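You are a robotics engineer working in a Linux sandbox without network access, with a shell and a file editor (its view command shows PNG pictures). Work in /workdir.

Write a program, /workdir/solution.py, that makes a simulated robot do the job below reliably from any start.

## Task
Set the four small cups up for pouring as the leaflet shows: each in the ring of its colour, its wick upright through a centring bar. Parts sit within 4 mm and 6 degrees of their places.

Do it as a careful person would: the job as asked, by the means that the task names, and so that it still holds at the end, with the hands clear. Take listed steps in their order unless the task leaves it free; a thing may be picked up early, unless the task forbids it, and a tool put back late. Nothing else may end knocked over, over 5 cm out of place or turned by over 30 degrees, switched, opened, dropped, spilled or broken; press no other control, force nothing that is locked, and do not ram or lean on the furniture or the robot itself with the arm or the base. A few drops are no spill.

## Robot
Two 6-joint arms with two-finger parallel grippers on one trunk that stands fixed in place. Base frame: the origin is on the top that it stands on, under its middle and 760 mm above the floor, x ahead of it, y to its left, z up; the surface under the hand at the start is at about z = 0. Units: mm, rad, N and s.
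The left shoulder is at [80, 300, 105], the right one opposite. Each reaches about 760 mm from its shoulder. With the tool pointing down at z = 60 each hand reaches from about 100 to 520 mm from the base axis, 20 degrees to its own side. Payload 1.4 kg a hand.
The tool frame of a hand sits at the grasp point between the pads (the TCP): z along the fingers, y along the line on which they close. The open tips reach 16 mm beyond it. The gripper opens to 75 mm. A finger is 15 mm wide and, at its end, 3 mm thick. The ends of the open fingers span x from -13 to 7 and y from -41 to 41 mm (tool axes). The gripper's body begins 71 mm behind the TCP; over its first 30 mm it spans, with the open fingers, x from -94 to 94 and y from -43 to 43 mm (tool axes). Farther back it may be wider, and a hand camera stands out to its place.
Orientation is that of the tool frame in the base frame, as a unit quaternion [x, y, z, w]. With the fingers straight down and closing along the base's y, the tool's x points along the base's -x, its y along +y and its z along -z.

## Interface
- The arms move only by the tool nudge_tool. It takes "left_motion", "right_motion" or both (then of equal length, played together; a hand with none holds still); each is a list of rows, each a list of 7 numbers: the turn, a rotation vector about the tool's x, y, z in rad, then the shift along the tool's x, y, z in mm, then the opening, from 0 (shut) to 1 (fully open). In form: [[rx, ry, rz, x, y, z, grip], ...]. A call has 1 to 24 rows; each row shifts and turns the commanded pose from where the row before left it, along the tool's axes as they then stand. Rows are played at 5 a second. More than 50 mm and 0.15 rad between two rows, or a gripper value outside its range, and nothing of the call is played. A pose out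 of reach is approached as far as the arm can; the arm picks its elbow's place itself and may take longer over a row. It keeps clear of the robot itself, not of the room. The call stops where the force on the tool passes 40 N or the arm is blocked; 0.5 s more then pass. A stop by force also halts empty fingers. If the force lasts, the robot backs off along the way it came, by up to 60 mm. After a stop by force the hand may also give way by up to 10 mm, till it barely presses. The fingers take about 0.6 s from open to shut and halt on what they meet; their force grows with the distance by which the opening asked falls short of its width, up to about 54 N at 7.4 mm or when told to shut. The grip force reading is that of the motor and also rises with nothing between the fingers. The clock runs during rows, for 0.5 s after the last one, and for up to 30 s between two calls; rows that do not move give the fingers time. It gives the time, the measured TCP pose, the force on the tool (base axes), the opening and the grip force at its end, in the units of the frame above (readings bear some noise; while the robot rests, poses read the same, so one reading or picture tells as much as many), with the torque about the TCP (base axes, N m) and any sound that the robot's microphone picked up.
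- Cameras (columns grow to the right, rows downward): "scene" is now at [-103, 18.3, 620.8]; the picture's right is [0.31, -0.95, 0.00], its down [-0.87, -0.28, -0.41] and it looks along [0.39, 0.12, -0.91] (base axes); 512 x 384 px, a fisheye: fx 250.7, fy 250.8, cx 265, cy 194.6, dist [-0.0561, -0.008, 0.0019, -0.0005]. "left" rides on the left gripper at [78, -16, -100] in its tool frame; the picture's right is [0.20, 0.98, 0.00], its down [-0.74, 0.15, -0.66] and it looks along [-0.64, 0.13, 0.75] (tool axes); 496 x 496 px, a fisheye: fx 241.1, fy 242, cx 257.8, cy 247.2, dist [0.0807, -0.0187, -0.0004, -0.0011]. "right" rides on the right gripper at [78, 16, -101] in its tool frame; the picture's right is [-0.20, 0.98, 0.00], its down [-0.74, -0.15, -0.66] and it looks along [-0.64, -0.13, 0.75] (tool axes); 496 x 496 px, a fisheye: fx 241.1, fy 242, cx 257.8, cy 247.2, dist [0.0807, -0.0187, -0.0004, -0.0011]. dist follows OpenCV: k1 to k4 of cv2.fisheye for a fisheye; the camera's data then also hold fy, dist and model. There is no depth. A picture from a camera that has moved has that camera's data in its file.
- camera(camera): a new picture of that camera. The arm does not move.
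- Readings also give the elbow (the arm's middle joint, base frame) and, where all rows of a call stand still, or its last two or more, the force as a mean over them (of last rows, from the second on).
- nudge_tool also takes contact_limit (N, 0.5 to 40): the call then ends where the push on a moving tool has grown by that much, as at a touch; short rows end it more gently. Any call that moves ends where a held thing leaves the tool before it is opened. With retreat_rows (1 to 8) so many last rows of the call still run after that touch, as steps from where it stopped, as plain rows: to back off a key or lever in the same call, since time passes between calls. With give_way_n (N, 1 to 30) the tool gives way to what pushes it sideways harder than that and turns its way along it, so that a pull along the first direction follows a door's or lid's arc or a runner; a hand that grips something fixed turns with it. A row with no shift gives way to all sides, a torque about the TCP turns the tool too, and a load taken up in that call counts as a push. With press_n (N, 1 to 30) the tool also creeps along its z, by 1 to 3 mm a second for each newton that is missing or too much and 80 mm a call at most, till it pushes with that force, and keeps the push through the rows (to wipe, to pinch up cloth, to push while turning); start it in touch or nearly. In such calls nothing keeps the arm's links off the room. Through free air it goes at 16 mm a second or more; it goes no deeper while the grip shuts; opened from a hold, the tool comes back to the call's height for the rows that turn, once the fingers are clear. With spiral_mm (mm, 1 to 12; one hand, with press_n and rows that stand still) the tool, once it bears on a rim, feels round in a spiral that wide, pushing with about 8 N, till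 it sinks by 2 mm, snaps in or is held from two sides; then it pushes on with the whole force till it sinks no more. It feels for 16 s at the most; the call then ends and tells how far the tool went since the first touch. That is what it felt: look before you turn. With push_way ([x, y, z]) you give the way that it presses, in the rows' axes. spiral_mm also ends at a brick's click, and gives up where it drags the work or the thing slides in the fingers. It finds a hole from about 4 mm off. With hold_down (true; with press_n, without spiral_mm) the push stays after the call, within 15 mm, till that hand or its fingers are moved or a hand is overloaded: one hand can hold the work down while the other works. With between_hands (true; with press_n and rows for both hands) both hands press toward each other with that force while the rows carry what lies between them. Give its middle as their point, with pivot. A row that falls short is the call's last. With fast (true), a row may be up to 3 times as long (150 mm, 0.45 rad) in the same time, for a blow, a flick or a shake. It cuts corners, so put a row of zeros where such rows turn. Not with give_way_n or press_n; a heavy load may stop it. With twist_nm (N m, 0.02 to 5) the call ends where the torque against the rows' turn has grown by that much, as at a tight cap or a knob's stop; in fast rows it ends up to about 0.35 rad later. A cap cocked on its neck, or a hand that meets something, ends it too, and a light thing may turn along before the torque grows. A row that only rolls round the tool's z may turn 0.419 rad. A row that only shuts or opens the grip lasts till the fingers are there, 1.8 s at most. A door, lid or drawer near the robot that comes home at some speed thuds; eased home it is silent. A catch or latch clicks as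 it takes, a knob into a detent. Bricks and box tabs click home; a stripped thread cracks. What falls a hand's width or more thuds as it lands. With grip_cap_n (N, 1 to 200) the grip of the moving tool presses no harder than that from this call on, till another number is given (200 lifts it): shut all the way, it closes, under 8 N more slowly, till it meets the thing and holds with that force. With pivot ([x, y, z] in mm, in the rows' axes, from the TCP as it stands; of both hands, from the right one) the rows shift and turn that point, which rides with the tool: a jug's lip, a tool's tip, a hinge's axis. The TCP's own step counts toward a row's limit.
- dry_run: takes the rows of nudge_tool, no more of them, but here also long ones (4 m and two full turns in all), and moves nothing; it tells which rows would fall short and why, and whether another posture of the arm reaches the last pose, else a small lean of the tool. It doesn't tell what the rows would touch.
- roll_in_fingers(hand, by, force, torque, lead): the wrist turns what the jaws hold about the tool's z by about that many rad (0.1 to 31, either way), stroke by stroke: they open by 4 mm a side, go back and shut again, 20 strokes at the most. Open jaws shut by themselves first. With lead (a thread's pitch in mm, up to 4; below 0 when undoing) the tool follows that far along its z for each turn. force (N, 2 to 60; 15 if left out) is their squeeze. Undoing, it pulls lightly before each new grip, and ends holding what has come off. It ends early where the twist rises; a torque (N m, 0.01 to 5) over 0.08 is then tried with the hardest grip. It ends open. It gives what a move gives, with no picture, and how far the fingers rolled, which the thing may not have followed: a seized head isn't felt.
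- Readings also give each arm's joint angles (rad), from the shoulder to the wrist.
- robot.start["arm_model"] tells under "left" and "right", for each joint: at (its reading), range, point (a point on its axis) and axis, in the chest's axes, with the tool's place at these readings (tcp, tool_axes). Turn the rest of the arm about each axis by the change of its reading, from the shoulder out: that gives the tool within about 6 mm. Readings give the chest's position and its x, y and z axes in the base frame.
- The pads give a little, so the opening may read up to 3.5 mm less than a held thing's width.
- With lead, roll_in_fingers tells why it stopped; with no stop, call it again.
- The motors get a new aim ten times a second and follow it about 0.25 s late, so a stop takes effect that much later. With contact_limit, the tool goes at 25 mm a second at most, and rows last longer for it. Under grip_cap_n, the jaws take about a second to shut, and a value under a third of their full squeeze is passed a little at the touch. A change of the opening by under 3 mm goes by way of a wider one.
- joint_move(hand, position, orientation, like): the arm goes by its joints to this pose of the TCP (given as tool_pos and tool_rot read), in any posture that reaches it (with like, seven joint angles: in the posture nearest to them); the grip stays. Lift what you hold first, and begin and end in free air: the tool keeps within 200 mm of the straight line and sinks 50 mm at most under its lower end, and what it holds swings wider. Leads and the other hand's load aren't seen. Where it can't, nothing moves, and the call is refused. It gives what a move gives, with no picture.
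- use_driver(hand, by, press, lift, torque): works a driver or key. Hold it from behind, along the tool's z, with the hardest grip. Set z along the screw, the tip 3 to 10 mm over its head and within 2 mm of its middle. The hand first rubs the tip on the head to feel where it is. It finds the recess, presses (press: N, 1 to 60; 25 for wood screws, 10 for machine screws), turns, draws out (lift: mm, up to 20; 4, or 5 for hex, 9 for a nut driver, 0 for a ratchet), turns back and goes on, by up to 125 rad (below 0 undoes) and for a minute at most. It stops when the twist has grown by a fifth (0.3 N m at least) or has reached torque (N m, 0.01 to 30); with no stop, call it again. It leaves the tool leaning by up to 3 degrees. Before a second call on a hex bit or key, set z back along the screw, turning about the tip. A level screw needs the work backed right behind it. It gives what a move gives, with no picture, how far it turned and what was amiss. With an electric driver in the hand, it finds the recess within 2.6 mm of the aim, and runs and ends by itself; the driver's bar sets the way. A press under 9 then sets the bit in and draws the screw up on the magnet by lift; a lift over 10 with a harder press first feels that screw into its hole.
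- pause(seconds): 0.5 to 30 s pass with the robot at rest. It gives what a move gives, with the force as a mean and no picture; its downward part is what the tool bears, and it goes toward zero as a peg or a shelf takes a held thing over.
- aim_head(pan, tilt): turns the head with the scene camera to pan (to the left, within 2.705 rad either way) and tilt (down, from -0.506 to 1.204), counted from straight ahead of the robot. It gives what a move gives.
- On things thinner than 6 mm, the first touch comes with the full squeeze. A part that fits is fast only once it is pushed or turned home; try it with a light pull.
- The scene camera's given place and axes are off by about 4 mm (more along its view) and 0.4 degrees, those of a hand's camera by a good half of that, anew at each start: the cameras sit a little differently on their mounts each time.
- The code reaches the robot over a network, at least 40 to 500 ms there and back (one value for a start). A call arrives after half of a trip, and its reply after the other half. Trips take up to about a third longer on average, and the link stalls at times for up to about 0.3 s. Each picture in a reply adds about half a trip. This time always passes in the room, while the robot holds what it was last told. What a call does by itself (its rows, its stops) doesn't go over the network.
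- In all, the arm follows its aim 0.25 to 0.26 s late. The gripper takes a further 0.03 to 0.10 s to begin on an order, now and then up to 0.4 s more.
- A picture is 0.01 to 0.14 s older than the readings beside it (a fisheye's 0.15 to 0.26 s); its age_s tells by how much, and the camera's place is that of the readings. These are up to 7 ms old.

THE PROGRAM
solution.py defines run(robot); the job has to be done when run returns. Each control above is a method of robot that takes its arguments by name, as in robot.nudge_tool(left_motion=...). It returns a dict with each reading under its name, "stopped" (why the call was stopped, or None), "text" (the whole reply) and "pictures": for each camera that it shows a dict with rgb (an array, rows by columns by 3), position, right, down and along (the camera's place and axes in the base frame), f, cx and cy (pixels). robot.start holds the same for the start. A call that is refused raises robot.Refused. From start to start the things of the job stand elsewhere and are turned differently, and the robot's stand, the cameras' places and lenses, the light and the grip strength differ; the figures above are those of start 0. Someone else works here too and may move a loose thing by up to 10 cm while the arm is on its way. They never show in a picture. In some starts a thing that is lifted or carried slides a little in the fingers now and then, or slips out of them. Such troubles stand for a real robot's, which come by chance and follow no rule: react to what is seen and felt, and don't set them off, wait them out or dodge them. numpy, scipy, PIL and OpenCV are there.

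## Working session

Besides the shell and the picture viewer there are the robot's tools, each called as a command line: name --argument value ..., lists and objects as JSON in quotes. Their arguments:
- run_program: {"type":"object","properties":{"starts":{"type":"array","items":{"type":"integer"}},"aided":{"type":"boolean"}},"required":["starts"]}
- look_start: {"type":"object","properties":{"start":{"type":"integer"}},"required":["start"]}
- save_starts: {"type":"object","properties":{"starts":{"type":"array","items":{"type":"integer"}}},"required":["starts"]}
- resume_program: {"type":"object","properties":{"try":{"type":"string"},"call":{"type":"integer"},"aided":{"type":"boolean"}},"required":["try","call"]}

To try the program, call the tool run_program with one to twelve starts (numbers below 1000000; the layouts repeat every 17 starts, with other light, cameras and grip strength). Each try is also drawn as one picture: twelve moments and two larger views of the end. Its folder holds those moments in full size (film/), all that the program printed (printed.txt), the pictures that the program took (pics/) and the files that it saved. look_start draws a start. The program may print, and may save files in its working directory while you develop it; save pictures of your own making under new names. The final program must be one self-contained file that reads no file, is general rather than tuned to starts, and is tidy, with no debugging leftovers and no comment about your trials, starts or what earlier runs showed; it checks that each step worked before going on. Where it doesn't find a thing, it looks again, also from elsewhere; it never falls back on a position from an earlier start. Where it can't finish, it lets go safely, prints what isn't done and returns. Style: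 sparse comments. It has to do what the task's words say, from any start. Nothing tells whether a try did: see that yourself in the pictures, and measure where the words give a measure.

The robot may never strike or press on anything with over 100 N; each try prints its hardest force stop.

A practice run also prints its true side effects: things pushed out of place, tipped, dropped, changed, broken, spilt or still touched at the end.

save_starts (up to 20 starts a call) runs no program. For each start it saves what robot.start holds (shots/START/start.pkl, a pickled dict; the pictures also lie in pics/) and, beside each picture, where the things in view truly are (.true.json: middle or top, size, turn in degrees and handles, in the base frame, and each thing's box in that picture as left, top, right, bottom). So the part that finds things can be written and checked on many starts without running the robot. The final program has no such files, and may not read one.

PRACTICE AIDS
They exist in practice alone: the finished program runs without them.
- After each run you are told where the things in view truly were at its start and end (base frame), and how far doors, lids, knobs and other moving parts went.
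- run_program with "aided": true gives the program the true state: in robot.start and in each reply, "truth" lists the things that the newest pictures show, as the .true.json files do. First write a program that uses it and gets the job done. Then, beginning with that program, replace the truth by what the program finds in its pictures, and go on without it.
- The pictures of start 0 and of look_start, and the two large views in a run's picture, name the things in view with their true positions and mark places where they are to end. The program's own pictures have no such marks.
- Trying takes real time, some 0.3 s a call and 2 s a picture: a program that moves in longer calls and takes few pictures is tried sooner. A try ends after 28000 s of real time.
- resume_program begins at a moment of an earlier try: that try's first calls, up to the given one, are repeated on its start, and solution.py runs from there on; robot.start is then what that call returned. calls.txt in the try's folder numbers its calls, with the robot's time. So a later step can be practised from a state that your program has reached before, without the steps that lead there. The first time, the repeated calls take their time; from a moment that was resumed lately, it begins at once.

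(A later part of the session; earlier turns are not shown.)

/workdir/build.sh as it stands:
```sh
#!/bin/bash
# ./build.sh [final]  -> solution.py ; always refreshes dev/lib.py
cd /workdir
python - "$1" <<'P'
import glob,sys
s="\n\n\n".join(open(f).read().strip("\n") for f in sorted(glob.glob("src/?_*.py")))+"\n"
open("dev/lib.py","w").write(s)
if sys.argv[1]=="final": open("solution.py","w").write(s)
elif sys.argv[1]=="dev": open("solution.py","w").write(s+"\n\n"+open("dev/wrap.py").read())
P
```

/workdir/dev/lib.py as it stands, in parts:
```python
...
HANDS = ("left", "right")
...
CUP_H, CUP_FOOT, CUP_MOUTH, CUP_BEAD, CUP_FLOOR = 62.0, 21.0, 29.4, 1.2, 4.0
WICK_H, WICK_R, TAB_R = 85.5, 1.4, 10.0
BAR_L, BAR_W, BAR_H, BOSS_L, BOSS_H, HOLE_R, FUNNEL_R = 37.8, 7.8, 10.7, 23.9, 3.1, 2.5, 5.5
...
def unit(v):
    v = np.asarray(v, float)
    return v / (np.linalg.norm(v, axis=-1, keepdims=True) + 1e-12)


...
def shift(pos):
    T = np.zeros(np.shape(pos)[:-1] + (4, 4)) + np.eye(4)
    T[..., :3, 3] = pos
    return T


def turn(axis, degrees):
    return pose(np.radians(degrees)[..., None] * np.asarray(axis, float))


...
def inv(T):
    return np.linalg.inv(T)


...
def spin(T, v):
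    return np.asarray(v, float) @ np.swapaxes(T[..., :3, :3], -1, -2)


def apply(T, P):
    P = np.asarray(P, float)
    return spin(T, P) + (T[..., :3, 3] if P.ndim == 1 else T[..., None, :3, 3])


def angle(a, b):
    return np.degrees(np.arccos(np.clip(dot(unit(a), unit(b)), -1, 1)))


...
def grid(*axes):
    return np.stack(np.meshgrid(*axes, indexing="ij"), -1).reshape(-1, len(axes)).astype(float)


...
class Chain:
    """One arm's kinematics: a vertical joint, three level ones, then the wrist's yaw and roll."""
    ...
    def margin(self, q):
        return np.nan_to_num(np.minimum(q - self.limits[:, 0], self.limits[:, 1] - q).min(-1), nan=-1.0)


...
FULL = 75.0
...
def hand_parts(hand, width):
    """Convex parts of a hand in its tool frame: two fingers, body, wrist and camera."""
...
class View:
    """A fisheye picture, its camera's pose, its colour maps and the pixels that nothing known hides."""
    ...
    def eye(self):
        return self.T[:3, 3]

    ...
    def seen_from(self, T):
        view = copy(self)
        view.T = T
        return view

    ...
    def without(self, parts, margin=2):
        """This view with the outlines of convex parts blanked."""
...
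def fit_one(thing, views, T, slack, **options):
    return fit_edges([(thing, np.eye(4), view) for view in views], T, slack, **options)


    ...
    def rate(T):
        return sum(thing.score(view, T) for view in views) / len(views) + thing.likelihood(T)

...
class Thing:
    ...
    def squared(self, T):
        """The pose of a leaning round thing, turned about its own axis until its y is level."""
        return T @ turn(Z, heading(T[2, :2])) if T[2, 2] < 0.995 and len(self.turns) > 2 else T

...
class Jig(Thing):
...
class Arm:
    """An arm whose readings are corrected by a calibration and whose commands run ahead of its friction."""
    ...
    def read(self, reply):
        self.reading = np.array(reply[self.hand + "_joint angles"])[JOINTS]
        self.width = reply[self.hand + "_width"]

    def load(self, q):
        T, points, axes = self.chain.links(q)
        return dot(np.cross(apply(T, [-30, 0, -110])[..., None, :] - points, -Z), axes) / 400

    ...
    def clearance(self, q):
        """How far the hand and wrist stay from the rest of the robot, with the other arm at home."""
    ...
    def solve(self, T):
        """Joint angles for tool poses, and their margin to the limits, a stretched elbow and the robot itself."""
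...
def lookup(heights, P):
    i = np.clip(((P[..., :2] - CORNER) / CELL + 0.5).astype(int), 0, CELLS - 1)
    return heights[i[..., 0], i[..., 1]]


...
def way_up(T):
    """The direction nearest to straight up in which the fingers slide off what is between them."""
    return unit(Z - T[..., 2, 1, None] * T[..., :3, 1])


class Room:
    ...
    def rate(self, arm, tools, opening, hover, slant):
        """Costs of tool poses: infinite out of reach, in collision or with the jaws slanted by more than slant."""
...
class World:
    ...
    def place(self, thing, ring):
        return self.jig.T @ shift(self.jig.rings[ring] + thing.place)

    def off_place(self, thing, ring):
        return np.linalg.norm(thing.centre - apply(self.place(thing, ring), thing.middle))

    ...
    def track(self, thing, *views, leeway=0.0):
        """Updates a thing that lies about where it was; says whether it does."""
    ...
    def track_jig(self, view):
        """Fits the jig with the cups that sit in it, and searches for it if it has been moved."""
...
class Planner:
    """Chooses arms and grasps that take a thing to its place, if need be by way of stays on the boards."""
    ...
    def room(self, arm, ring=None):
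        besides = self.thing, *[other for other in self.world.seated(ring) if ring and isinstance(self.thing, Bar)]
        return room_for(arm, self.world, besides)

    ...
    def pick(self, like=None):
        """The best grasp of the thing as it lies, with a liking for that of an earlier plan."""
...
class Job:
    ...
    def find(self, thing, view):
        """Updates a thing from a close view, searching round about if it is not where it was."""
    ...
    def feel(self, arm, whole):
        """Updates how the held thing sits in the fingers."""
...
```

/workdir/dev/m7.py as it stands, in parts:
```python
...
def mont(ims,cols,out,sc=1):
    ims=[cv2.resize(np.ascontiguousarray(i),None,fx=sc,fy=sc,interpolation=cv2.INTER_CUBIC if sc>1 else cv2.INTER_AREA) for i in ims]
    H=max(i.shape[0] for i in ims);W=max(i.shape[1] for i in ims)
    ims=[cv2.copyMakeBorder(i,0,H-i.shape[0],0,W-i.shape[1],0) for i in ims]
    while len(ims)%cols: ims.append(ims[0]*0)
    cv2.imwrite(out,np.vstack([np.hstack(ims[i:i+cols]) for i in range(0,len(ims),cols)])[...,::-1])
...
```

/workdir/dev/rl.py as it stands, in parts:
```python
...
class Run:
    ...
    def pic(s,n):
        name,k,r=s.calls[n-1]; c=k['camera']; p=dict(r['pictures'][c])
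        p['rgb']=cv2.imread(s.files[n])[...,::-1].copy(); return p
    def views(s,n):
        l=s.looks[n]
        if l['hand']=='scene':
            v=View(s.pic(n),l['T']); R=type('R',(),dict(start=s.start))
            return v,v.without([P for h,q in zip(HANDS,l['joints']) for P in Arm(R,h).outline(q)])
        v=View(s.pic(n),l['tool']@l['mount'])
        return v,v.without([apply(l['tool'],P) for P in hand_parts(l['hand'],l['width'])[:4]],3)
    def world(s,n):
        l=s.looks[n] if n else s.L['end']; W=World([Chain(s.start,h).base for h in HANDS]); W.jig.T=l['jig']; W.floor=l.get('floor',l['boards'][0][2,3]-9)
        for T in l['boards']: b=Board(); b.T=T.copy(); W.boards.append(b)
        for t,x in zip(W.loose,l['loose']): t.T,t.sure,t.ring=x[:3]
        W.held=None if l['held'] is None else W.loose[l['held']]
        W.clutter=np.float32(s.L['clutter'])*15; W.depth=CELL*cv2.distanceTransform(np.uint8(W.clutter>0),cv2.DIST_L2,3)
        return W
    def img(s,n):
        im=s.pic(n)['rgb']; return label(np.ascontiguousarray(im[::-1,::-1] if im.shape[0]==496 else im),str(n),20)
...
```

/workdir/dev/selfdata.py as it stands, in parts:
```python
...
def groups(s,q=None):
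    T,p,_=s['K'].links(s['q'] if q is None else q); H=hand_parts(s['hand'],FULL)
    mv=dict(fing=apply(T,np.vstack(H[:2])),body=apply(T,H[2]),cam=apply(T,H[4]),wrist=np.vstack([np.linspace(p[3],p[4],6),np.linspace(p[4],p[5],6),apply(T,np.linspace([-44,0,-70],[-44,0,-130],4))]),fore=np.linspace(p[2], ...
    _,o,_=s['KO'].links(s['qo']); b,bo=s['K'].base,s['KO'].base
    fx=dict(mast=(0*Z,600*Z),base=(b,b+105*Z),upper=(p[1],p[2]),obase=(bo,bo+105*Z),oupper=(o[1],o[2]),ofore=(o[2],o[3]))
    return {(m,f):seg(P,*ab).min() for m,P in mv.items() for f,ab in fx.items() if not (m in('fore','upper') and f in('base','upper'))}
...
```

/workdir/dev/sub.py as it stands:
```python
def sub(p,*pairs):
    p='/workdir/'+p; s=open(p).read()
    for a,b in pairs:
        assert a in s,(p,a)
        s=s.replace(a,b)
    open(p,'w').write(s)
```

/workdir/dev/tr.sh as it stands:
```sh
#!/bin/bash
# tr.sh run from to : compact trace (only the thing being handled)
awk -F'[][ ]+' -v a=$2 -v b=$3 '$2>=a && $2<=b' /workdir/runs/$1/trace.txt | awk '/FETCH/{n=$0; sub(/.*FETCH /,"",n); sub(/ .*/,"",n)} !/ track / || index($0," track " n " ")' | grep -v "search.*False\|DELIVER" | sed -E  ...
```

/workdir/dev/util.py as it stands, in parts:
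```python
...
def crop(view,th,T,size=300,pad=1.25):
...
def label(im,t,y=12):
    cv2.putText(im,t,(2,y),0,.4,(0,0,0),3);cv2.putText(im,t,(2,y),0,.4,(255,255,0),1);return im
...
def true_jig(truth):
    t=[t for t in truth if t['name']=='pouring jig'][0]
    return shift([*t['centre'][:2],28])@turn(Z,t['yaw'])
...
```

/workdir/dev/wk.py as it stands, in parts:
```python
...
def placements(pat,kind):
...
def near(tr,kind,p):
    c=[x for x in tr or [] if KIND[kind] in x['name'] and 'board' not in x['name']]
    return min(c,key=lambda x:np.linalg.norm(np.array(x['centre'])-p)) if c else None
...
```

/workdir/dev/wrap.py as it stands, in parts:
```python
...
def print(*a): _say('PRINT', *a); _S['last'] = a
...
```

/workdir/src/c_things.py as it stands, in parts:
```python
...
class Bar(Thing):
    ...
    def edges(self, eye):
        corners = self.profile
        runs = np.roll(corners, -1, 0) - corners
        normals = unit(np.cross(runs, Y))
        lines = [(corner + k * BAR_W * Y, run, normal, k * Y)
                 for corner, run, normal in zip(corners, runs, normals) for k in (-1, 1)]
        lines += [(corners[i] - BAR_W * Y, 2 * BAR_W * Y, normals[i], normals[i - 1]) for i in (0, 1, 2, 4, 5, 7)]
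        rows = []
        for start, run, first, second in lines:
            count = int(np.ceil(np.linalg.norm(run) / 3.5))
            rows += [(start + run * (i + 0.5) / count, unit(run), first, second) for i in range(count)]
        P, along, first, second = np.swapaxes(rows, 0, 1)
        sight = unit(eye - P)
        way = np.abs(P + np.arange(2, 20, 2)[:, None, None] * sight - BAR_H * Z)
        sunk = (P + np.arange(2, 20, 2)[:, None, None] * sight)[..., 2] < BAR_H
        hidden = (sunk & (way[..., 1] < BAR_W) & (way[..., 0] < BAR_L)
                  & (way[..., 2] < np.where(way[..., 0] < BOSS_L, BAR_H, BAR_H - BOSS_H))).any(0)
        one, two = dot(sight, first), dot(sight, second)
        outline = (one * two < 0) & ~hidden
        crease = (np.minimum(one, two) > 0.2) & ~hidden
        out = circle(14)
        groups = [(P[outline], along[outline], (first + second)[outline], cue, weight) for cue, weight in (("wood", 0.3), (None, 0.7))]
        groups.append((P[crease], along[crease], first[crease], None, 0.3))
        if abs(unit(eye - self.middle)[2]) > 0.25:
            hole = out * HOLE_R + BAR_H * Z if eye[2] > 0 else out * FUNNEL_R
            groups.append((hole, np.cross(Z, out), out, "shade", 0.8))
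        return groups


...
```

View /workdir/dev/m.png

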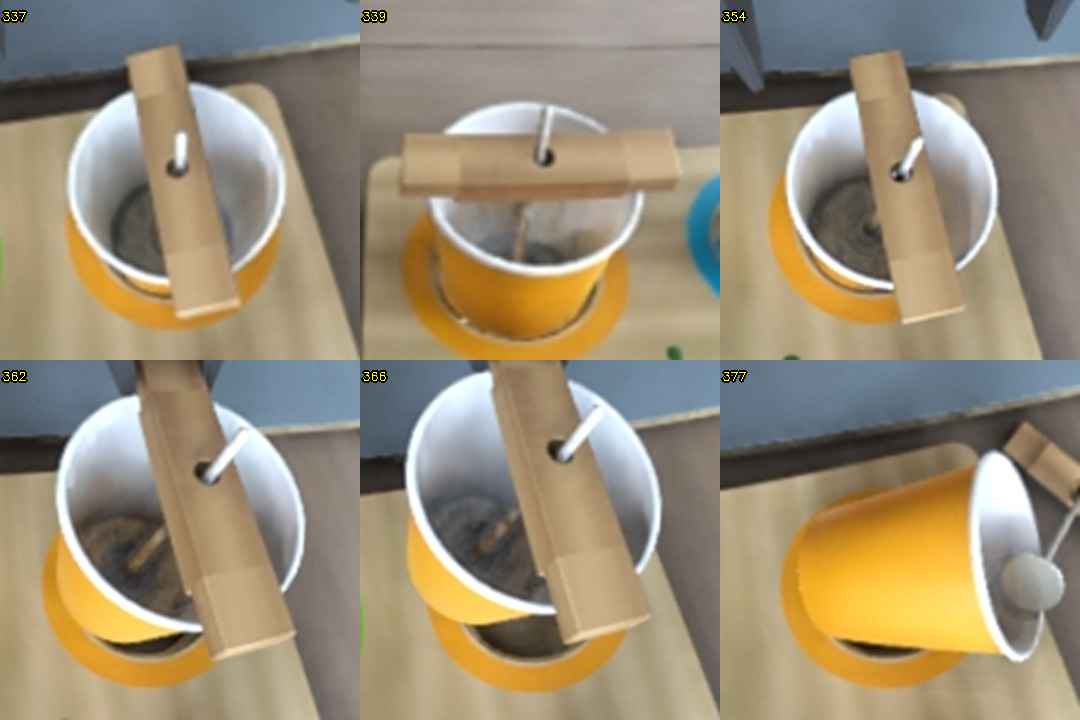

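```bash
cd /workdir/dev; cat > x33.py <<'E'
from wk import *
from multiprocessing import Pool
def job(name):
  out=[]
  for p in placements(name,'bar'):
    r=p['r']; n=p['ap']; l=r.looks[n]; W=r.world(n); th=W.held; whole,v=r.views(n)
    J=Job.__new__(Job); J.world=W; J.seat=l['seat']; J.taken=l['taken']
    arm=type('A',(),dict(holds=True,mount=l['mount'],hand=l['hand'],width=l['width']))
    J.feel(arm,whole); T=l['tool']@J.seat
    v=v.without([apply(T,th.hull)],3)
    if not W.track_jig(v): continue
    cup=[c for c in W.cups if c.colour==p['ring']][0]; wk=min(W.wicks,key=lambda w:W.off_place(w,p['ring']))
    TJ=true_jig(l['truth']); R=inv(TJ)[:3,:3]; at=apply(TJ,Jig.rings[p['ring']]+40*Z)
    tb,tc,tw=(near(l['truth'],k,at) for k in ('bar','cup','wick'))
    if not(tb and tc and tw) or tc['tilt']>3 or tw['tilt']>3 or np.linalg.norm((tw['centre']-at)[:2])>8: continue
    I=inv(W.jig.T); b=apply(I@T,5.5*Z)
    fw=unit(spin(I,T[:3,3]-v.eye)*[1,1,0]); B=np.array([fw,np.cross(Z,fw),Z])
    e=lambda est,true:B@(b-est-R@(np.array(tb['centre'])-true['centre']))
    c0=apply(I@W.place(cup,cup.colour),cup.middle); c1=apply(I,cup.centre); W.track(cup,v); c2=apply(I@cup.T,CUP_H*Z)-31*Z
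    w1=apply(I@wk.T,WICK_H*Z)-WICK_H/2*Z; w2=apply(I,wk.centre)
    out.append(np.r_[e(c0,tc),e(c1,tc),e(c2,tc),e(w1,tw),e(w2,tw),angle(v.eye-T[:3,3],Z)])
  return out
if __name__=='__main__':
  R=np.array(sum(Pool(2).map(job,[os.path.basename(d) for d in glob.glob('/workdir/runs/'+sys.argv[1])],1),[])); print(len(R))
  for k,nm in enumerate(['nominal cup','cup as judged','cup now','wick tip','wick mid']): print(f'{nm:14s}',R[:,3*k:3*k+3].mean(0),R[:,3*k:3*k+3].std(0),np.abs(R[:,3*k:3*k+3]).max(0))
E
time python x33.py '017*'
```

```text
47
nominal cup    [  0.6   0.0  -0.9] [  1.4   0.5   1.4] [  4.2   1.3   4.2]
cup as judged  [  0.6   0.3  -0.6] [  1.5   0.7   1.4] [  4.1   2.2   3.5]
cup now        [  0.5   0.1  -0.8] [  1.4   0.5   1.3] [  4.1   1.1   3.4]
wick tip       [  0.9   0.2  -0.3] [  1.6   0.7   1.6] [  4.0   1.5   4.0]
wick mid       [  0.7   0.3  -0.4] [  1.5   0.7   1.6] [  4.2   3.0   4.0]
real	0m38.148s
user	1m7.752s
sys	0m0.676s
```

```bash
cd /workdir/dev; python - <<'E'
s=open('x33.py').read()
s=s.replace("    out.append(np.r_[","    out.append((name,n,e(c0,tc),J.seat,l['taken'],crop(whole.seen_from(l['mount']),th,J.seat,300,1.1),angle(v.eye-T[:3,3],Z),tb['tilt'],angle(T[:3,2],Z)));continue\n    out.append(np.r_[")
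s=s[:s.index("  R=np.array")]+'''  R=sum(Pool(2).map(job,[os.path.basename(d) for d in glob.glob('/workdir/runs/'+sys.argv[1])],1),[]); R.sort(key=lambda x:-abs(x[2][0]))
  for x in R[:14]: print(x[0],x[1],x[2],'seat',x[3][:3,3],'taken',x[4][:3,3],'sight %.0f tt %.0f est %.0f'%x[6:])
  mont([label(x[5],x[0][9:]+' '+str(x[1])) for x in R[:8]],4,'/workdir/dev/m.png',1)
'''
open('x34.py','w').write(s)
E
rm -f m.png; python x34.py '017*'
```

```text
017_start14 424 [  4.2   0.7  -1.4] seat [  7.5  -0.3  16.9] taken [  7.8   0.1  18.9] sight 72 tt 0 est 0
017_start9 359 [  3.3   0.3  -0.1] seat [ 12.0  -0.2  19.0] taken [ 10.4   0.1  20.0] sight 31 tt 5 est 3
017_start2 384 [  3.3   0.4  -4.2] seat [ 12.0  -0.1  19.8] taken [ 11.1   0.0  19.6] sight 32 tt 1 est 1
017_start6 415 [  2.9   0.2  -1.8] seat [ 13.6  -0.3  19.8] taken [ 11.4  -0.1  22.2] sight 30 tt 1 est 1
017_start15 326 [  2.6   0.3  -2.9] seat [ 11.5   0.1  18.2] taken [ 10.1   0.1  21.9] sight 31 tt 1 est 1
017_start3 369 [  2.3   0.4  -3.1] seat [ 20.5  -0.5  10.6] taken [ 18.6  -0.1  15.9] sight 48 tt 3 est 1
017_start2 542 [  2.3  -0.0  -0.4] seat [ 19.1  -0.3   7.2] taken [ 20.1   0.0   8.3] sight 71 tt 1 est 1
017_start4 541 [  2.2   0.7  -1.9] seat [ 11.3  -0.0  19.4] taken [ 10.2   0.2  23.8] sight 23 tt 2 est 3
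017_start7 487 [  2.1  -0.8  -1.8] seat [ 14.1   0.1  19.0] taken [ 11.3   0.4  21.9] sight 31 tt 1 est 2
017_start9 473 [  1.9   0.1  -3.5] seat [ 20.2  -0.7  10.2] taken [ 19.9   0.1  12.5] sight 64 tt 0 est 1
017_start3 292 [  1.9  -0.7  -3.3] seat [ 12.8   0.4  17.2] taken [ 10.2   0.2  19.6] sight 36 tt 1 est 0
017_start0 486 [ -1.8   0.0   0.8] seat [ 15.6  -0.6  14.3] taken [ 13.6  -0.0  16.8] sight 40 tt 1 est 1
017_start0 349 [  1.7  -0.1  -3.5] seat [ 12.4  -0.0  18.9] taken [ 12.5   0.0  22.1] sight 30 tt 1 est 0
017_start10 443 [ -1.6   0.4   0.5] seat [ 24.6   0.0   4.1] taken [ 22.9  -0.4   6.5] sight 65 tt 1 est 1
```

View /workdir/dev/m.png

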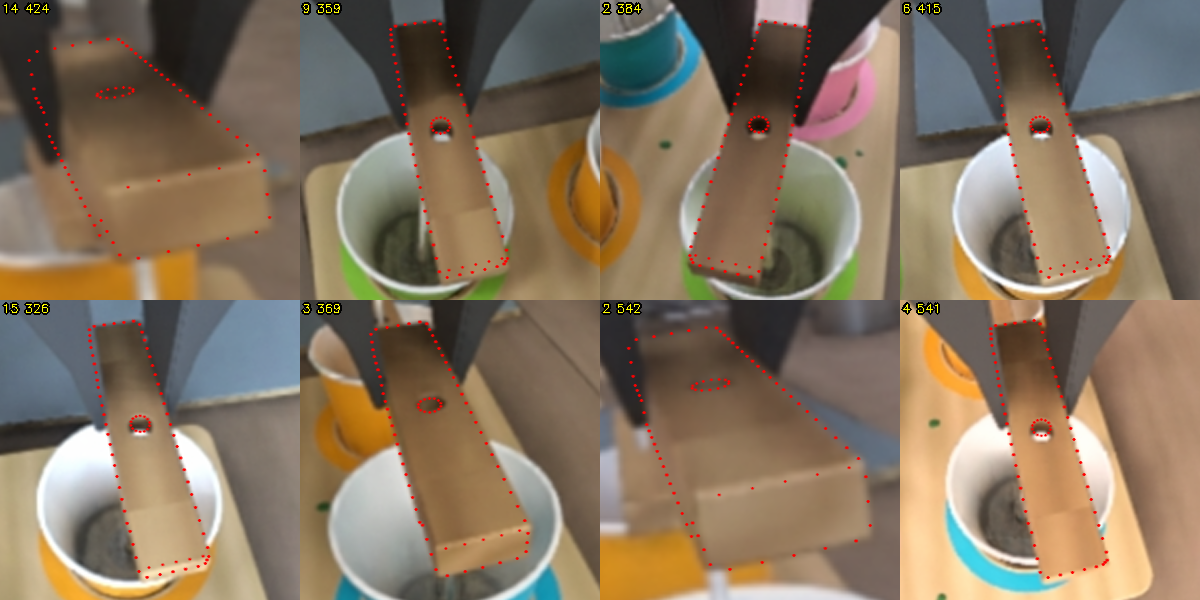

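```bash
cd /workdir/dev; python - <<'E'
from sub import sub
sub('src/c_things.py',("""            hole = out * HOLE_R + BAR_H * Z if eye[2] > 0 else out * FUNNEL_R
            groups.append((hole, np.cross(Z, out), out, "shade", 0.8))
""","""            hole, near = out * HOLE_R + BAR_H * Z if eye[2] > 0 else out * FUNNEL_R, out @ unit(eye * [1, 1, 0]) > -0.1
            groups += [(hole[~near], np.cross(Z, out[~near]), out[~near], "shade", 0.8),
                       (hole[near], np.cross(Z, out[near]), -out[near], "wood", 0.8)]
"""))
E
../build.sh; cat > x35.py <<'E'
"""cache for the seat bench"""
from wk import *
from multiprocessing import Pool
def job(name):
  out=[]
  for p in placements(name,'bar'):
    r=p['r']; n=p['ap']; l=r.looks[n]; W=r.world(n); th=W.held; whole,v=r.views(n); k=W.loose.index(th)
    W0=r.world(p['pk']); J=Job.__new__(Job); J.world=W0; t0=W0.loose[k]
    try: J.find(t0,r.views(p['pk'])[1])
    except Setback: continue
    first=r.looks[min(m for m in r.looks if m>p['pk'])]; told=first['loose'][k][0]
    D=inv(told)@t0.T
    if D[0,0]<0: D=D@turn(Z,180)
    taken=first['taken']
    # which way round the bar was taken
    arm=Arm(type('R',(),dict(start=r.start)),l['hand'])
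    same=(first['tool']@taken)[:3,0]@told[:3,0]>0
    F=np.eye(4) if same else turn(Z,180)
    new=taken@F@shift(D[:3,3]*[1,0,1])@F
    v=v.without([apply(l['tool']@l['seat'],th.hull)],3)
    if not W.track_jig(v): continue
    cup=[c for c in W.cups if c.colour==p['ring']][0]
    TJ=true_jig(l['truth']); R=inv(TJ)[:3,:3]; at=apply(TJ,Jig.rings[p['ring']]+40*Z)
    tb,tc=(near(l['truth'],k,at) for k in ('bar','cup'))
    if not(tb and tc) or tc['tilt']>3: continue
    true=apply(inv(l['tool'])@W.jig.T,apply(inv(W.jig.T)@W.place(cup,cup.colour),cup.middle)+R@(np.array(tb['centre'])-tc['centre']))
    fw=unit((l['tool']@l['seat']-l['tool']@l['mount'])[:3,3]*[1,1,0]); B=np.array([fw,np.cross(Z,fw),Z])@l['tool'][:3,:3]
    out.append(dict(name=name,n=n,pic=r.pic(n),mount=l['mount'],hand=l['hand'],width=l['width'],old=taken,taken=new,true=true,B=B))
  return out
if __name__=='__main__':
  R=sum(Pool(2).map(job,[os.path.basename(d) for d in glob.glob('/workdir/runs/'+sys.argv[1])],1),[]); pickle.dump(R,open('seat.pkl','wb'))
  for key in ('old','taken'):
    E=np.array([x['B']@(apply(x[key],5.5*Z)-x['true']) for x in R]); print(key,len(E),np.median(E,0),E.std(0),np.abs(E).max(0))
E
python x35.py '017*'; cat > x36.py <<'E'
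from wk import *
R=pickle.load(open('seat.pkl','rb')); th=Bar(); res={}
for x in R:
    v=View(x['pic'],x['mount']).without(hand_parts(x['hand'],x['width'])[:4],1); T=x['taken']
    def one(slack,T=T,**k): return fit_one(th,[v],T,np.array(slack),pivot=8*Z,**k)
    def multi(slack,**k): return max((one(slack,shift(d*X)@T,**k) for d in (-2,0,2)),key=lambda f:f.support)
    for nm,f in dict(base=one([2,.5,2,1.5,3,1.5]),multi=multi([2,.5,2,1.5,3,1.5]),tight=one([.7,.3,.4,1,1,1]),tight2=one([1,.3,.7,1,2,1]),mt=multi([1,.3,.5,1,1.5,1])).items():
        res.setdefault(nm,[]).append(np.r_[x['B']@(apply(f.T,5.5*Z)-x['true']),f.support])
for nm,E in res.items(): E=np.array(E); print(f'{nm:7s}',np.median(E,0),E.std(0),np.sort(np.abs(E[:,0]))[-5:],'%.2f'%E[:,3].mean())
E
python x36.py
```

```text
old 47 [  1.9   0.3  -3.0] [  2.0   0.8   2.3] [  6.2   1.7   9.0]
taken 47 [  1.4   0.2  -2.2] [  1.9   0.7   2.1] [  4.9   1.4   7.1]
base    [  0.4   0.0  -0.4   0.6] [  1.5   0.6   1.8   0.1] [  2.7   2.7   4.1   4.3   4.3] 0.58
multi   [ -0.2  -0.1  -0.4   0.6] [  1.1   0.5   1.7   0.1] [  1.4   1.5   2.0   2.3   4.3] 0.60
tight   [  1.8   0.0  -2.0   0.5] [  1.6   0.6   2.1   0.1] [  2.9   3.4   4.6   4.9   5.2] 0.52
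tight2  [  1.3   0.0  -1.7   0.6] [  1.6   0.6   2.1   0.1] [  3.1   3.6   4.6   4.8   5.1] 0.54
mt      [  0.9  -0.0  -1.8   0.6] [  1.5   0.6   2.1   0.1] [  2.5   2.6   4.9   5.2   5.2] 0.54
```

```bash
cd /workdir/dev; cat > x36.py <<'E'
from wk import *
from multiprocessing import Pool
R=pickle.load(open('seat.pkl','rb')); th=Bar()
def job(x):
    rng=np.random.default_rng(0)
    v=View(x['pic'],x['mount']).without(hand_parts(x['hand'],x['width'])[:4],1); T=x['taken']
    def one(slack,T=T,**k): return fit_one(th,[v],T,np.array(slack),pivot=8*Z,**k)
    def multi(slack,ds,T=T,**k): return max((one(slack,shift(d)@T,**k) for d in ds),key=lambda f:f.support)
    S=[2,.5,2,1.5,3,1.5]; sight=unit(T[:3,3]-v.eye); across=unit(np.cross(sight,Y))
    a=multi(S,[d*X for d in (-2,0,2)]); f0=one(S)
    o=dict(multi=a,again=one(S,a.T,reaches=(3,2,2)),grid=multi(S,grid([-2,0,2],[0],[-3,0])),ray=multi(S,[d*sight for d in (-5,-2.5,0,2.5)],f0.T,reaches=(3,2,2,2)),
      ray2=multi(S,[d*sight for d in (-4,-2,0,2)],a.T,reaches=(3,2,2,2)),acr=multi(S,[d*across+e*sight for d in (-1.2,0,1.2) for e in (-3,0)],f0.T,reaches=(3,2,2,2)))
    return {nm:np.r_[x['B']@(apply(f.T,5.5*Z)-x['true']),f.support] for nm,f in o.items()}
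res=Pool(2).map(job,R)
for nm in res[0]: E=np.array([r[nm] for r in res]); print(f'{nm:7s}',np.median(E,0)[:3],E.std(0)[:3],np.sort(np.abs(E[:,0]))[-5:],'%.3f'%E[:,3].mean(),[R[i]['name'][9:]+'/'+str(R[i]['n']) for i in np.argsort(-np.abs(E[:,0]))[:3]])
E
python x36.py
```

```text
multi   [ -0.2  -0.1  -0.4] [  1.1   0.5   1.7] [  1.4   1.5   2.0   2.3   4.3] 0.604 ['10/443', '0/486', '14/424']
again   [ -0.4  -0.1  -0.1] [  1.0   0.5   1.7] [  1.4   1.4   1.7   2.6   3.4] 0.611 ['10/443', '0/486', '7/461']
grid    [ -0.4  -0.1   0.0] [  1.0   0.5   1.1] [  1.7   1.8   2.3   2.6   3.3] 0.611 ['10/443', '0/486', '2/481']
ray     [ -0.4  -0.0   0.1] [  1.3   0.5   1.6] [  2.2   2.4   2.8   2.9   5.2] 0.609 ['2/481', '0/486', '9/359']
ray2    [ -0.5  -0.0   0.3] [  1.1   0.6   1.7] [  2.0   2.0   2.3   2.4   2.9] 0.616 ['7/408', '0/486', '7/461']
acr     [ -0.4  -0.1   0.2] [  1.1   0.5   1.4] [  1.9   2.1   2.3   2.7   2.9] 0.614 ['0/486', '2/481', '11/514']
```

```bash
cd /workdir/dev; ./tr.sh 017_start13 0 170 170 | grep -v "jig True\|aimed\|grip\|feel\|level\|search bar\|search wick" | cut -c1-170 | head -50; python - <<'E'
from rl import *
r=Run('017_start13'); print([a for a in r.looks][:40]); print([Chain(r.start,h).base for h in HANDS])
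E
```

```text
[6 14] search orange cup True at [305.9 344.9 40. ] tilt 0 yaw 25 | err [4.9 14.9 0. ] tt 0
[6 14] search green cup True at [162.8 303.6 37. ] tilt 18 yaw 179 | err [1.8 12.6 1. ] tt 17
[6 14] search pink cup True at [501.3 454.3 27.4] tilt 80 yaw 0 | err [9.3 15.3 2.4] tt 83
[41 119] CALIBRATED at [223.6 114.7 28.6] tilt 0 yaw -114 | err [0.6 5.7 0.6] tt 0 yaw -116.0 
 [-0. 3.1 9.9 39.6 -14.1 0.1]
 [-0. 11.6 18.5 14.8 -11. 0.1]
[41 119] EXPLORE ['blue cup', 'wick0', 'wick1', 'wick2', 'wick3', 'bar0', 'bar1', 'bar2', 'bar3']
[46 137] search blue cup True at [167.8 455.5 42.1] tilt 1 yaw -123 | err [-17.2 8.5 2.1] tt 0
[48 144] FETCH blue cup -> blue left c0.1 [166.2 452.7 58. ] lean 1 j6 91 j7 2 m0.25 at [167.8 455.5 42.1] tilt 1 yaw -123 | err [-17.2 8.5 2.1] tt 0
[51 154] track blue cup True sup 0.70 seen 1.00 at [163.6 451.3 43.1] tilt 1 yaw -123 | err [-21.4 4.3 3.1] tt 0
[53 157] track blue cup True sup 0.74 seen 1.00 at [164.6 451.4 42.7] tilt 1 yaw -123 | err [-20.4 4.4 2.7] tt 0
[53 157] approached left c0.1 [163. 448.7 58.7] lean 1 j6 91 j7 2 m0.21
[63 178] approached left c0.1 [245.5 55.2 58.3] lean 1 j6 89 j7 -1 m0.44 final=True
[71 192] track blue cup True sup 0.66 seen 1.00 at [248.3 52.6 44.2] tilt 0 yaw -114 | err [2.3 6.6 3.2] tt 0
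[71 192] judge blue cup True blue 1 in jig [-0.3 -0. 0.9] sup 0.66 seen 1.00
[71 192] => ring blue in jig [46.4 47. -17.1]
[71 192] FETCH pink cup -> pink left c5.8 [498.7 462.5 29.7] lean 10 j6 87 j7 -16 m0.40 at [485.9 461.7 27.4] tilt 80 yaw 3 | err [-6.1 22.7 2.4] tt 83
[73 215] track pink cup True sup 0.71 seen 1.00 at [475.3 462.8 27. ] tilt 82 yaw 1 | err [-16.7 23.8 2. ] tt 83
[75 218] track pink cup True sup 0.67 seen 1.00 at [475.5 462. 27.4] tilt 83 yaw 0 | err [-16.5 23. 2.4] tt 83
[75 218] approached left c5.9 [488.4 462.9 29. ] lean 7 j6 88 j7 -16 m0.34
[87 245] approached left c5.7 [200.6 438.5 37.6] lean 5 j6 95 j7 79 m0.55
[92 254] track pink cup True sup 0.69 seen 1.00 at [212.4 429.5 33.4] tilt 82 yaw 138 | err [-18.6 7.5 -0.6] tt 84
[92 254] => ring None in jig [-272.5 -109.9 3.3]
[92 254] FETCH pink cup -> pink left c2.3 [202.6 439.1 37.7] lean 45 j6 55 j7 44 m0.41 at [212.4 429.5 33.4] tilt 82 yaw 138 | err [-18.6 7.5 -0.6] tt 84
[94 259] track pink cup True sup 0.76 seen 0.92 at [211.7 430. 35.3] tilt 81 yaw 137 | err [-19.3 8. 1.3] tt 84
[96 264] track pink cup True sup 0.71 seen 1.00 at [212.5 427.8 37.5] tilt 84 yaw 138 | err [-18.5 5.8 3.5] tt 84
[96 264] approached left c2.5 [202.9 437.7 41.4] lean 46 j6 55 j7 43 m0.37
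[108 293] approached left c0.8 [160. 93.6 56.2] lean 37 j6 74 j7 -22 m0.17 final=True
[115 305] track pink cup True sup 0.58 seen 1.00 at [162. 89.2 42.4] tilt 0 yaw -114 | err [1. 1.2 1.4] tt 0
[115 305] judge pink cup True pink 1 in jig [0. 0.6 -0.2] sup 0.58 seen 1.00
[115 305] => ring pink in jig [46.9 -46.5 -18.2]
[115 305] FETCH orange cup -> orange left c0.1 [283.7 335.6 54.2] lean 7 j6 90 j7 4 m0.39 at [286.6 336.4 37.8] tilt 1 yaw 28 | err [-14.4 6.4 -2.2] tt 0
[117 312] track orange cup False sup 0.28 seen 1.00 at [286.6 336.4 37.8] tilt 1 yaw 28 | err [-14.4 6.4 -2.2] tt 0
[117 312] PRINT the orange cup is not where it was
[117 312] RECOVER <run_path>.Setback: the orange cup is not where it was
[118 316] EXPLORE ['orange cup']
[120 319] search orange cup True at [286.7 342. 39.5] tilt 1 yaw -19 | err [-14.3 12. -0.5] tt 0
[120 319] FETCH orange cup -> orange left c0.1 [283.8 341.2 55.9] lean 7 j6 91 j7 1 m0.38 at [286.7 342. 39.5] tilt 1 yaw -19 | err [-14.3 12. -0.5] tt 0
[122 324] track orange cup True sup 0.52 seen 1.00 at [288.4 340. 40.7] tilt 0 yaw -19 | err [-12.6 10. 0.7] tt 0
[124 328] track orange cup True sup 0.52 seen 1.00 at [287.5 340.4 40.4] tilt 0 yaw -19 | err [-13.5 10.4 0.4] tt 0
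[124 328] approached left c0.1 [284.6 339.9 56.8] lean 7 j6 90 j7 0 m0.38
[133 345] approached left c0.2 [281.6 140.8 55.8] lean 7 j6 88 j7 9 m0.35 final=True
[139 355] track orange cup True sup 0.69 seen 1.00 at [285.1 139.7 43.1] tilt 0 yaw -114 | err [-1.9 8.7 2.1] tt 0
[139 355] judge orange cup True orange 1 in jig [-0. -0. 1.2] sup 0.69 seen 1.00
[139 355] => ring orange in jig [-47.2 47. -16.8]
[139 355] PRINT no way to take the green cup
[139 355] RECOVER <run_path>.Setback: no way to take the green cup
[140 388] EXPLORE ['green cup']
[145 407] search green cup True at [152.9 295.6 36.4] tilt 16 yaw 180 | err [-8.1 4.6 0.4] tt 17
[145 407] PRINT no way to take the green cup
[6, 9, 11, 13, 16, 19, 21, 23, 29, 31, 33, 35, 37, 39, 41, 43, 46, 48, 51, 53, 58, 61, 63, 71, 73, 75, 82, 85, 87, 92, 94, 96, 103, 106, 108, 115, 117, 120, 122, 124]
[array([ 60. , 300.1,   0. ]), array([  60. , -299.9,    0. ])]
```

```bash
cd /workdir/dev; cat > x37.py <<'E'
from rl import *
r=Run('017_start13'); ns=[n for n in r.looks if n>139]; n=ns[2]; W=r.world(n); l=r.looks[n]
R=type('R',(),dict(start=r.start)); arms=[Arm(R,h) for h in HANDS]; arms[0].other,arms[1].other=arms[1],arms[0]
for a in arms: a.errors=[x for x in r.looks.values() if x['hand']==a.hand][-1].get('errors')
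print(arms[0].errors*1000)
th=W.cups[2]; th.sure=True; print(th.name,th.centre,angle(th.T[:3,2],Z),th.T[:3,2],[b.centre for b in W.boards])
P=Planner(W,arms,th,'green'); p=P.pick(); print(p.cost)
T=th.squared(th.T); tools,c=P.rate(arms[0],T[None],th.grasps,False); print('feasible',np.isfinite(c).sum(),c.min())
q,m=arms[0].solve(tools.reshape(-1,4,4)); fl=tools.reshape(-1,4,4); ok=(fl[:,2,2]<-.25)&(np.abs(fl[:,2,1])<np.sin(np.radians(21)))
mh=arms[0].solve(shift(30*way_up(fl))@fl)[1]
i=np.argsort(-np.where(ok,np.minimum(m,mh),-9))[:8]
for k in i: print('m %.3f %.3f'%(m[k],mh[k]),np.degrees(q[k]).round(),fl[k,:3,3].round(),'clear %.0f'%arms[0].clearance(q[k]-arms[0].errors[0]),c.ravel()[k], arms[0].chain.margin(q[k]-arms[0].errors[0]).round(2))
print(np.degrees(arms[0].chain.limits).round().tolist())
if P.stays: print(np.isfinite(P.stays[3]).sum(1), np.isfinite(P.stays[3][0])[np.unravel_index(i,c.shape)[2]])
mont([r.img(6),r.img(n)[:384]],2,'/workdir/dev/m.png',1) if 0 else cv2.imwrite('m.png',np.hstack([r.img(6),r.img(n)[60:444]])[...,::-1])
E
rm -f m.png; python x37.py
```

```text
[[ -50.95   -8.74    5.13   35.16    3.73   40.23]
 [  -0.      3.15    9.9    39.64  -14.13    0.05]
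 [-236.36  -62.81    6.19  -89.04 -169.05  -96.56]]
green cup [153.23 296.51  37.51] 16.385194313064094 [-0.28 -0.03  0.96] [array([ 320.31, -133.65,   14.53]), array([299.4 , 380.82,   8.39])]
inf
feasible 0 inf
m 0.060 0.013 [-13.  35. 123.  81.  81.   0.] [154. 296.  31.] clear 16 inf 0.16
m 0.035 0.007 [ -3.  28. 125.  78.  88.   2.] [154. 297.  31.] clear 14 inf 0.21
m 0.070 0.004 [ -3.  35. 122.  81.  87.   2.] [154. 297.  31.] clear 17 inf 0.15
m 0.064 0.000 [  7.  35. 122.  82.  93.   3.] [154. 297.  31.] clear 16 inf 0.14
m 0.030 -0.002 [-13.  28. 126.  78.  82.   1.] [154. 296.  31.] clear 13 inf 0.22
m 0.023 -0.005 [  7.  28. 125.  78.  94.   3.] [154. 297.  31.] clear 12 inf 0.2
m 0.040 -0.007 [ 17.  36. 123.  82.  99.   4.] [154. 297.  31.] clear 14 inf 0.15
m 0.051 -0.015 [-23.  42. 122.  83.  75.  -3.] [155. 296.  32.] clear 15 inf 0.12
[[-148.0, 173.0], [-88.0, 118.0], [2.0, 175.0], [-88.0, 88.0], [2.0, 178.0], [-118.0, 118.0]]
[110 110] [ True  True  True  True  True  True  True  True]
```

View /workdir/dev/m.png

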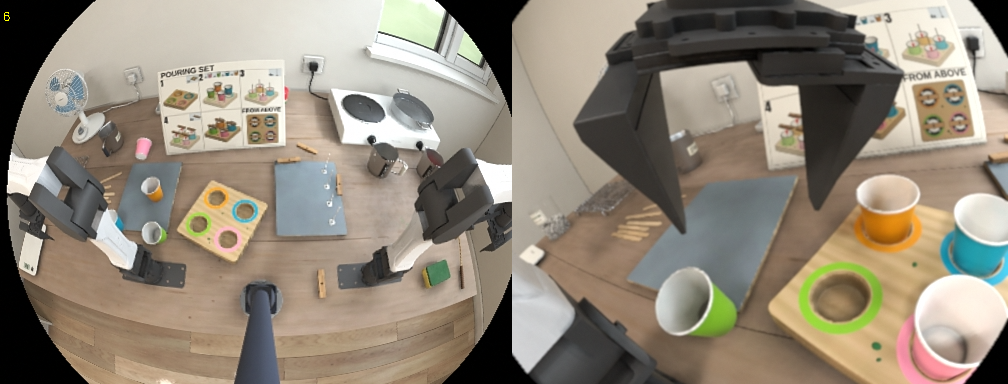

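```bash
cd /workdir/dev; cat >> x37.py <<'E'
for arm in arms:
    q,m=arm.solve(fl); mh=arm.solve(shift(30*way_up(fl))@fl)[1]; room=P.room(arm)
    parts=hand_parts(arm.hand,FULL); F,H=np.vstack(parts[:2]),np.vstack(parts[2:]); A,Q=apply(fl,F),apply(fl,H)
    g1=(A[...,2]-lookup(room.near,A)); g2=(Q[...,2]-lookup(room.wide,Q))-7
    gap=np.minimum(g1.min(1),g2.min(1)); good=ok&(gap>-2.5)
    print(arm.hand,'free',good.sum(),'reach',(ok&(m>0)).sum())
    for k in np.argsort(-np.where(good,m,-9))[:5]: print('  free m %.3f %.3f'%(m[k],mh[k]),np.degrees(q[k]).round(),fl[k,:3,3].round(),'lean %.0f clear %.0f'%(angle(fl[k,:3,2],-Z),arm.clearance(q[k]-arm.errors[0])))
    for k in np.argsort(-np.where(ok,m,-9))[:4]: print('  reach m %.3f %.3f'%(m[k],mh[k]),'lean %.0f'%angle(fl[k,:3,2],-Z),g1[k].min().round(),A[k,g1[k].argmin()].round(),g2[k].min().round(),Q[k,g2[k].argmin()].round(),H[g2[k].argmin()].round())
E
python x37.py | tail -20
```

```text
left free 158 reach 27
  free m -0.003 -0.017 [ -3.  25. 126.  81.  88.   2.] [150. 296.  45.] lean 51 clear 10
  free m -0.011 -0.021 [ -3.  20. 128.  75.  88.   2.] [154. 297.  31.] lean 44 clear 9
  free m -0.028 -0.032 [ -3.  23. 126.  83.  88.   2.] [147. 296.  55.] lean 51 clear 7
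  free m -0.029 -0.038 [  7.  21. 128.  75.  94.   2.] [154. 297.  31.] lean 44 clear 7
  free m -0.033 -0.040 [-13.  22. 127.  82.  82.   1.] [147. 296.  55.] lean 52 clear 7
  reach m 0.070 0.004 lean 59 -23.0 [251. 345. -15.] -29.0 [264. 276. -13.] [-94. -32. -68.]
  reach m 0.064 0.000 lean 59 -26.0 [245. 225. -20.] -30.0 [259. 278. -15.] [-94.  -6. -68.]
  reach m 0.063 -0.033 lean 67 -41.0 [222. 383. -33.] -46.0 [234. 369. -31.] [-94.  45. -68.]
  reach m 0.060 0.013 lean 59 -29.0 [228. 386. -20.] -33.0 [240. 373. -18.] [-94.  45. -68.]
right free 39 reach 42
  free m -1.040 -1.040 [68. nan nan nan 47. 50.] [150. 296.  45.] lean 51 clear nan
  free m -1.040 -1.040 [68. nan nan nan 47. 70.] [150. 297.  44.] lean 44 clear nan
  free m -1.040 -1.040 [69. nan nan nan 54. 74.] [149. 297.  44.] lean 37 clear nan
  free m -1.040 -1.040 [68. nan nan nan 46. 71.] [147. 296.  55.] lean 44 clear nan
  free m -1.040 -1.040 [69. nan nan nan 53. 74.] [146. 296.  55.] lean 37 clear nan
  reach m 0.242 0.194 lean 71 -5.0 [161. 215.  25.] -75.0 [241. 208. -39.] [ 96.  31. -94.]
  reach m 0.218 0.203 lean 64 -1.0 [126. 274.   5.] -59.0 [244. 201. -22.] [ 96.  31. -94.]
  reach m 0.208 0.171 lean 71 11.0 [162. 209.  41.] -62.0 [237. 208. -25.] [ 96.  31. -94.]
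  reach m 0.194 0.214 lean 57 -2.0 [128. 273.   4.] -43.0 [246. 196.  -6.] [ 96.  31. -94.]
```

```bash
cd /workdir/runs; grep -h "PRINT\|!!" 017_*/trace.txt | sed -E 's/^\[[ 0-9]*\] //' | cut -c1-110 | sed -E 's/[0-9.]+/N/g' | sort | uniq -c | sort -rn | head -20; grep -l "slid\|slip" 0*/printed.txt | head; for s in 0 6 13; do grep -B3 "PRINT the .* not where" 017_start$s/trace.txt | grep "track\|jig" | cut -c1-150 | sed "s/^/$s /"; done; ls 017_start0
```

```text
     37 PRINT no way to take the bar
     20 PRINT no way to take the green cup
     15 PRINT the hand finds no way in
      7 PRINT all cups, wicks and bars are in place
      2 PRINT the orange cup is not where it was
      1 PRINT the left arm fell short
      1 PRINT the jig is not where it was
      1 PRINT the green cup is not where it was
      1 PRINT the fingers missed the wick
      1 PRINT the fingers missed the bar
      1 PRINT not in place: green cup, wick, wick, wick, wick, bar, bar, bar, bar
      1 PRINT not in place: bar, bar, bar
      1 !! TEXT left hand out of reach, approached as far as the arm can: row N (row N: the arm would meet the robot's
0 [ 80   200]    track bar1 True sup 0.69 seen 1.00 at [349.9 -70.5  14.2] tilt 0 yaw -179 | err [ 9.9 -0.5 -0.8] true tilt 0 yaw -179.0
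0 [ 82   204]    jig False sup 0.03 seen 0.31 at [265.   92.3  28.5] tilt 0 yaw -91 | err [ 9.  -0.7  0.5] true tilt 0 yaw -91.0
0 [ 82   204] PRINT the jig is not where it was
0 [130   301]    jig True sup 0.71 seen 0.50 at [267.3  95.5  26.9] tilt 0 yaw -91 | err [11.3  2.5 -1.1] true tilt 0 yaw -91.0
0 [130   301]    track green cup False sup 0.12 seen 1.00 at [335.8  17.1  34.7] tilt 0 yaw 112 | err [  31.8 -120.9   -6.3] true tilt 0 yaw 104.0
6 [145   316]    track orange cup False sup 0.42 seen 1.00 at [440.1  49.   36.6] tilt 0 yaw -173 | err [13.1 -7.  -3.4] true tilt 0 yaw 173.0
13 [117   312]    track orange cup False sup 0.28 seen 1.00 at [286.6 336.4  37.8] tilt 1 yaw 28 | err [-14.4   6.4  -2.2] true tilt 0 yaw 167.0
calls.txt
film
film.png
log.pkl
pics
printed.txt
solution.py
trace.txt
```

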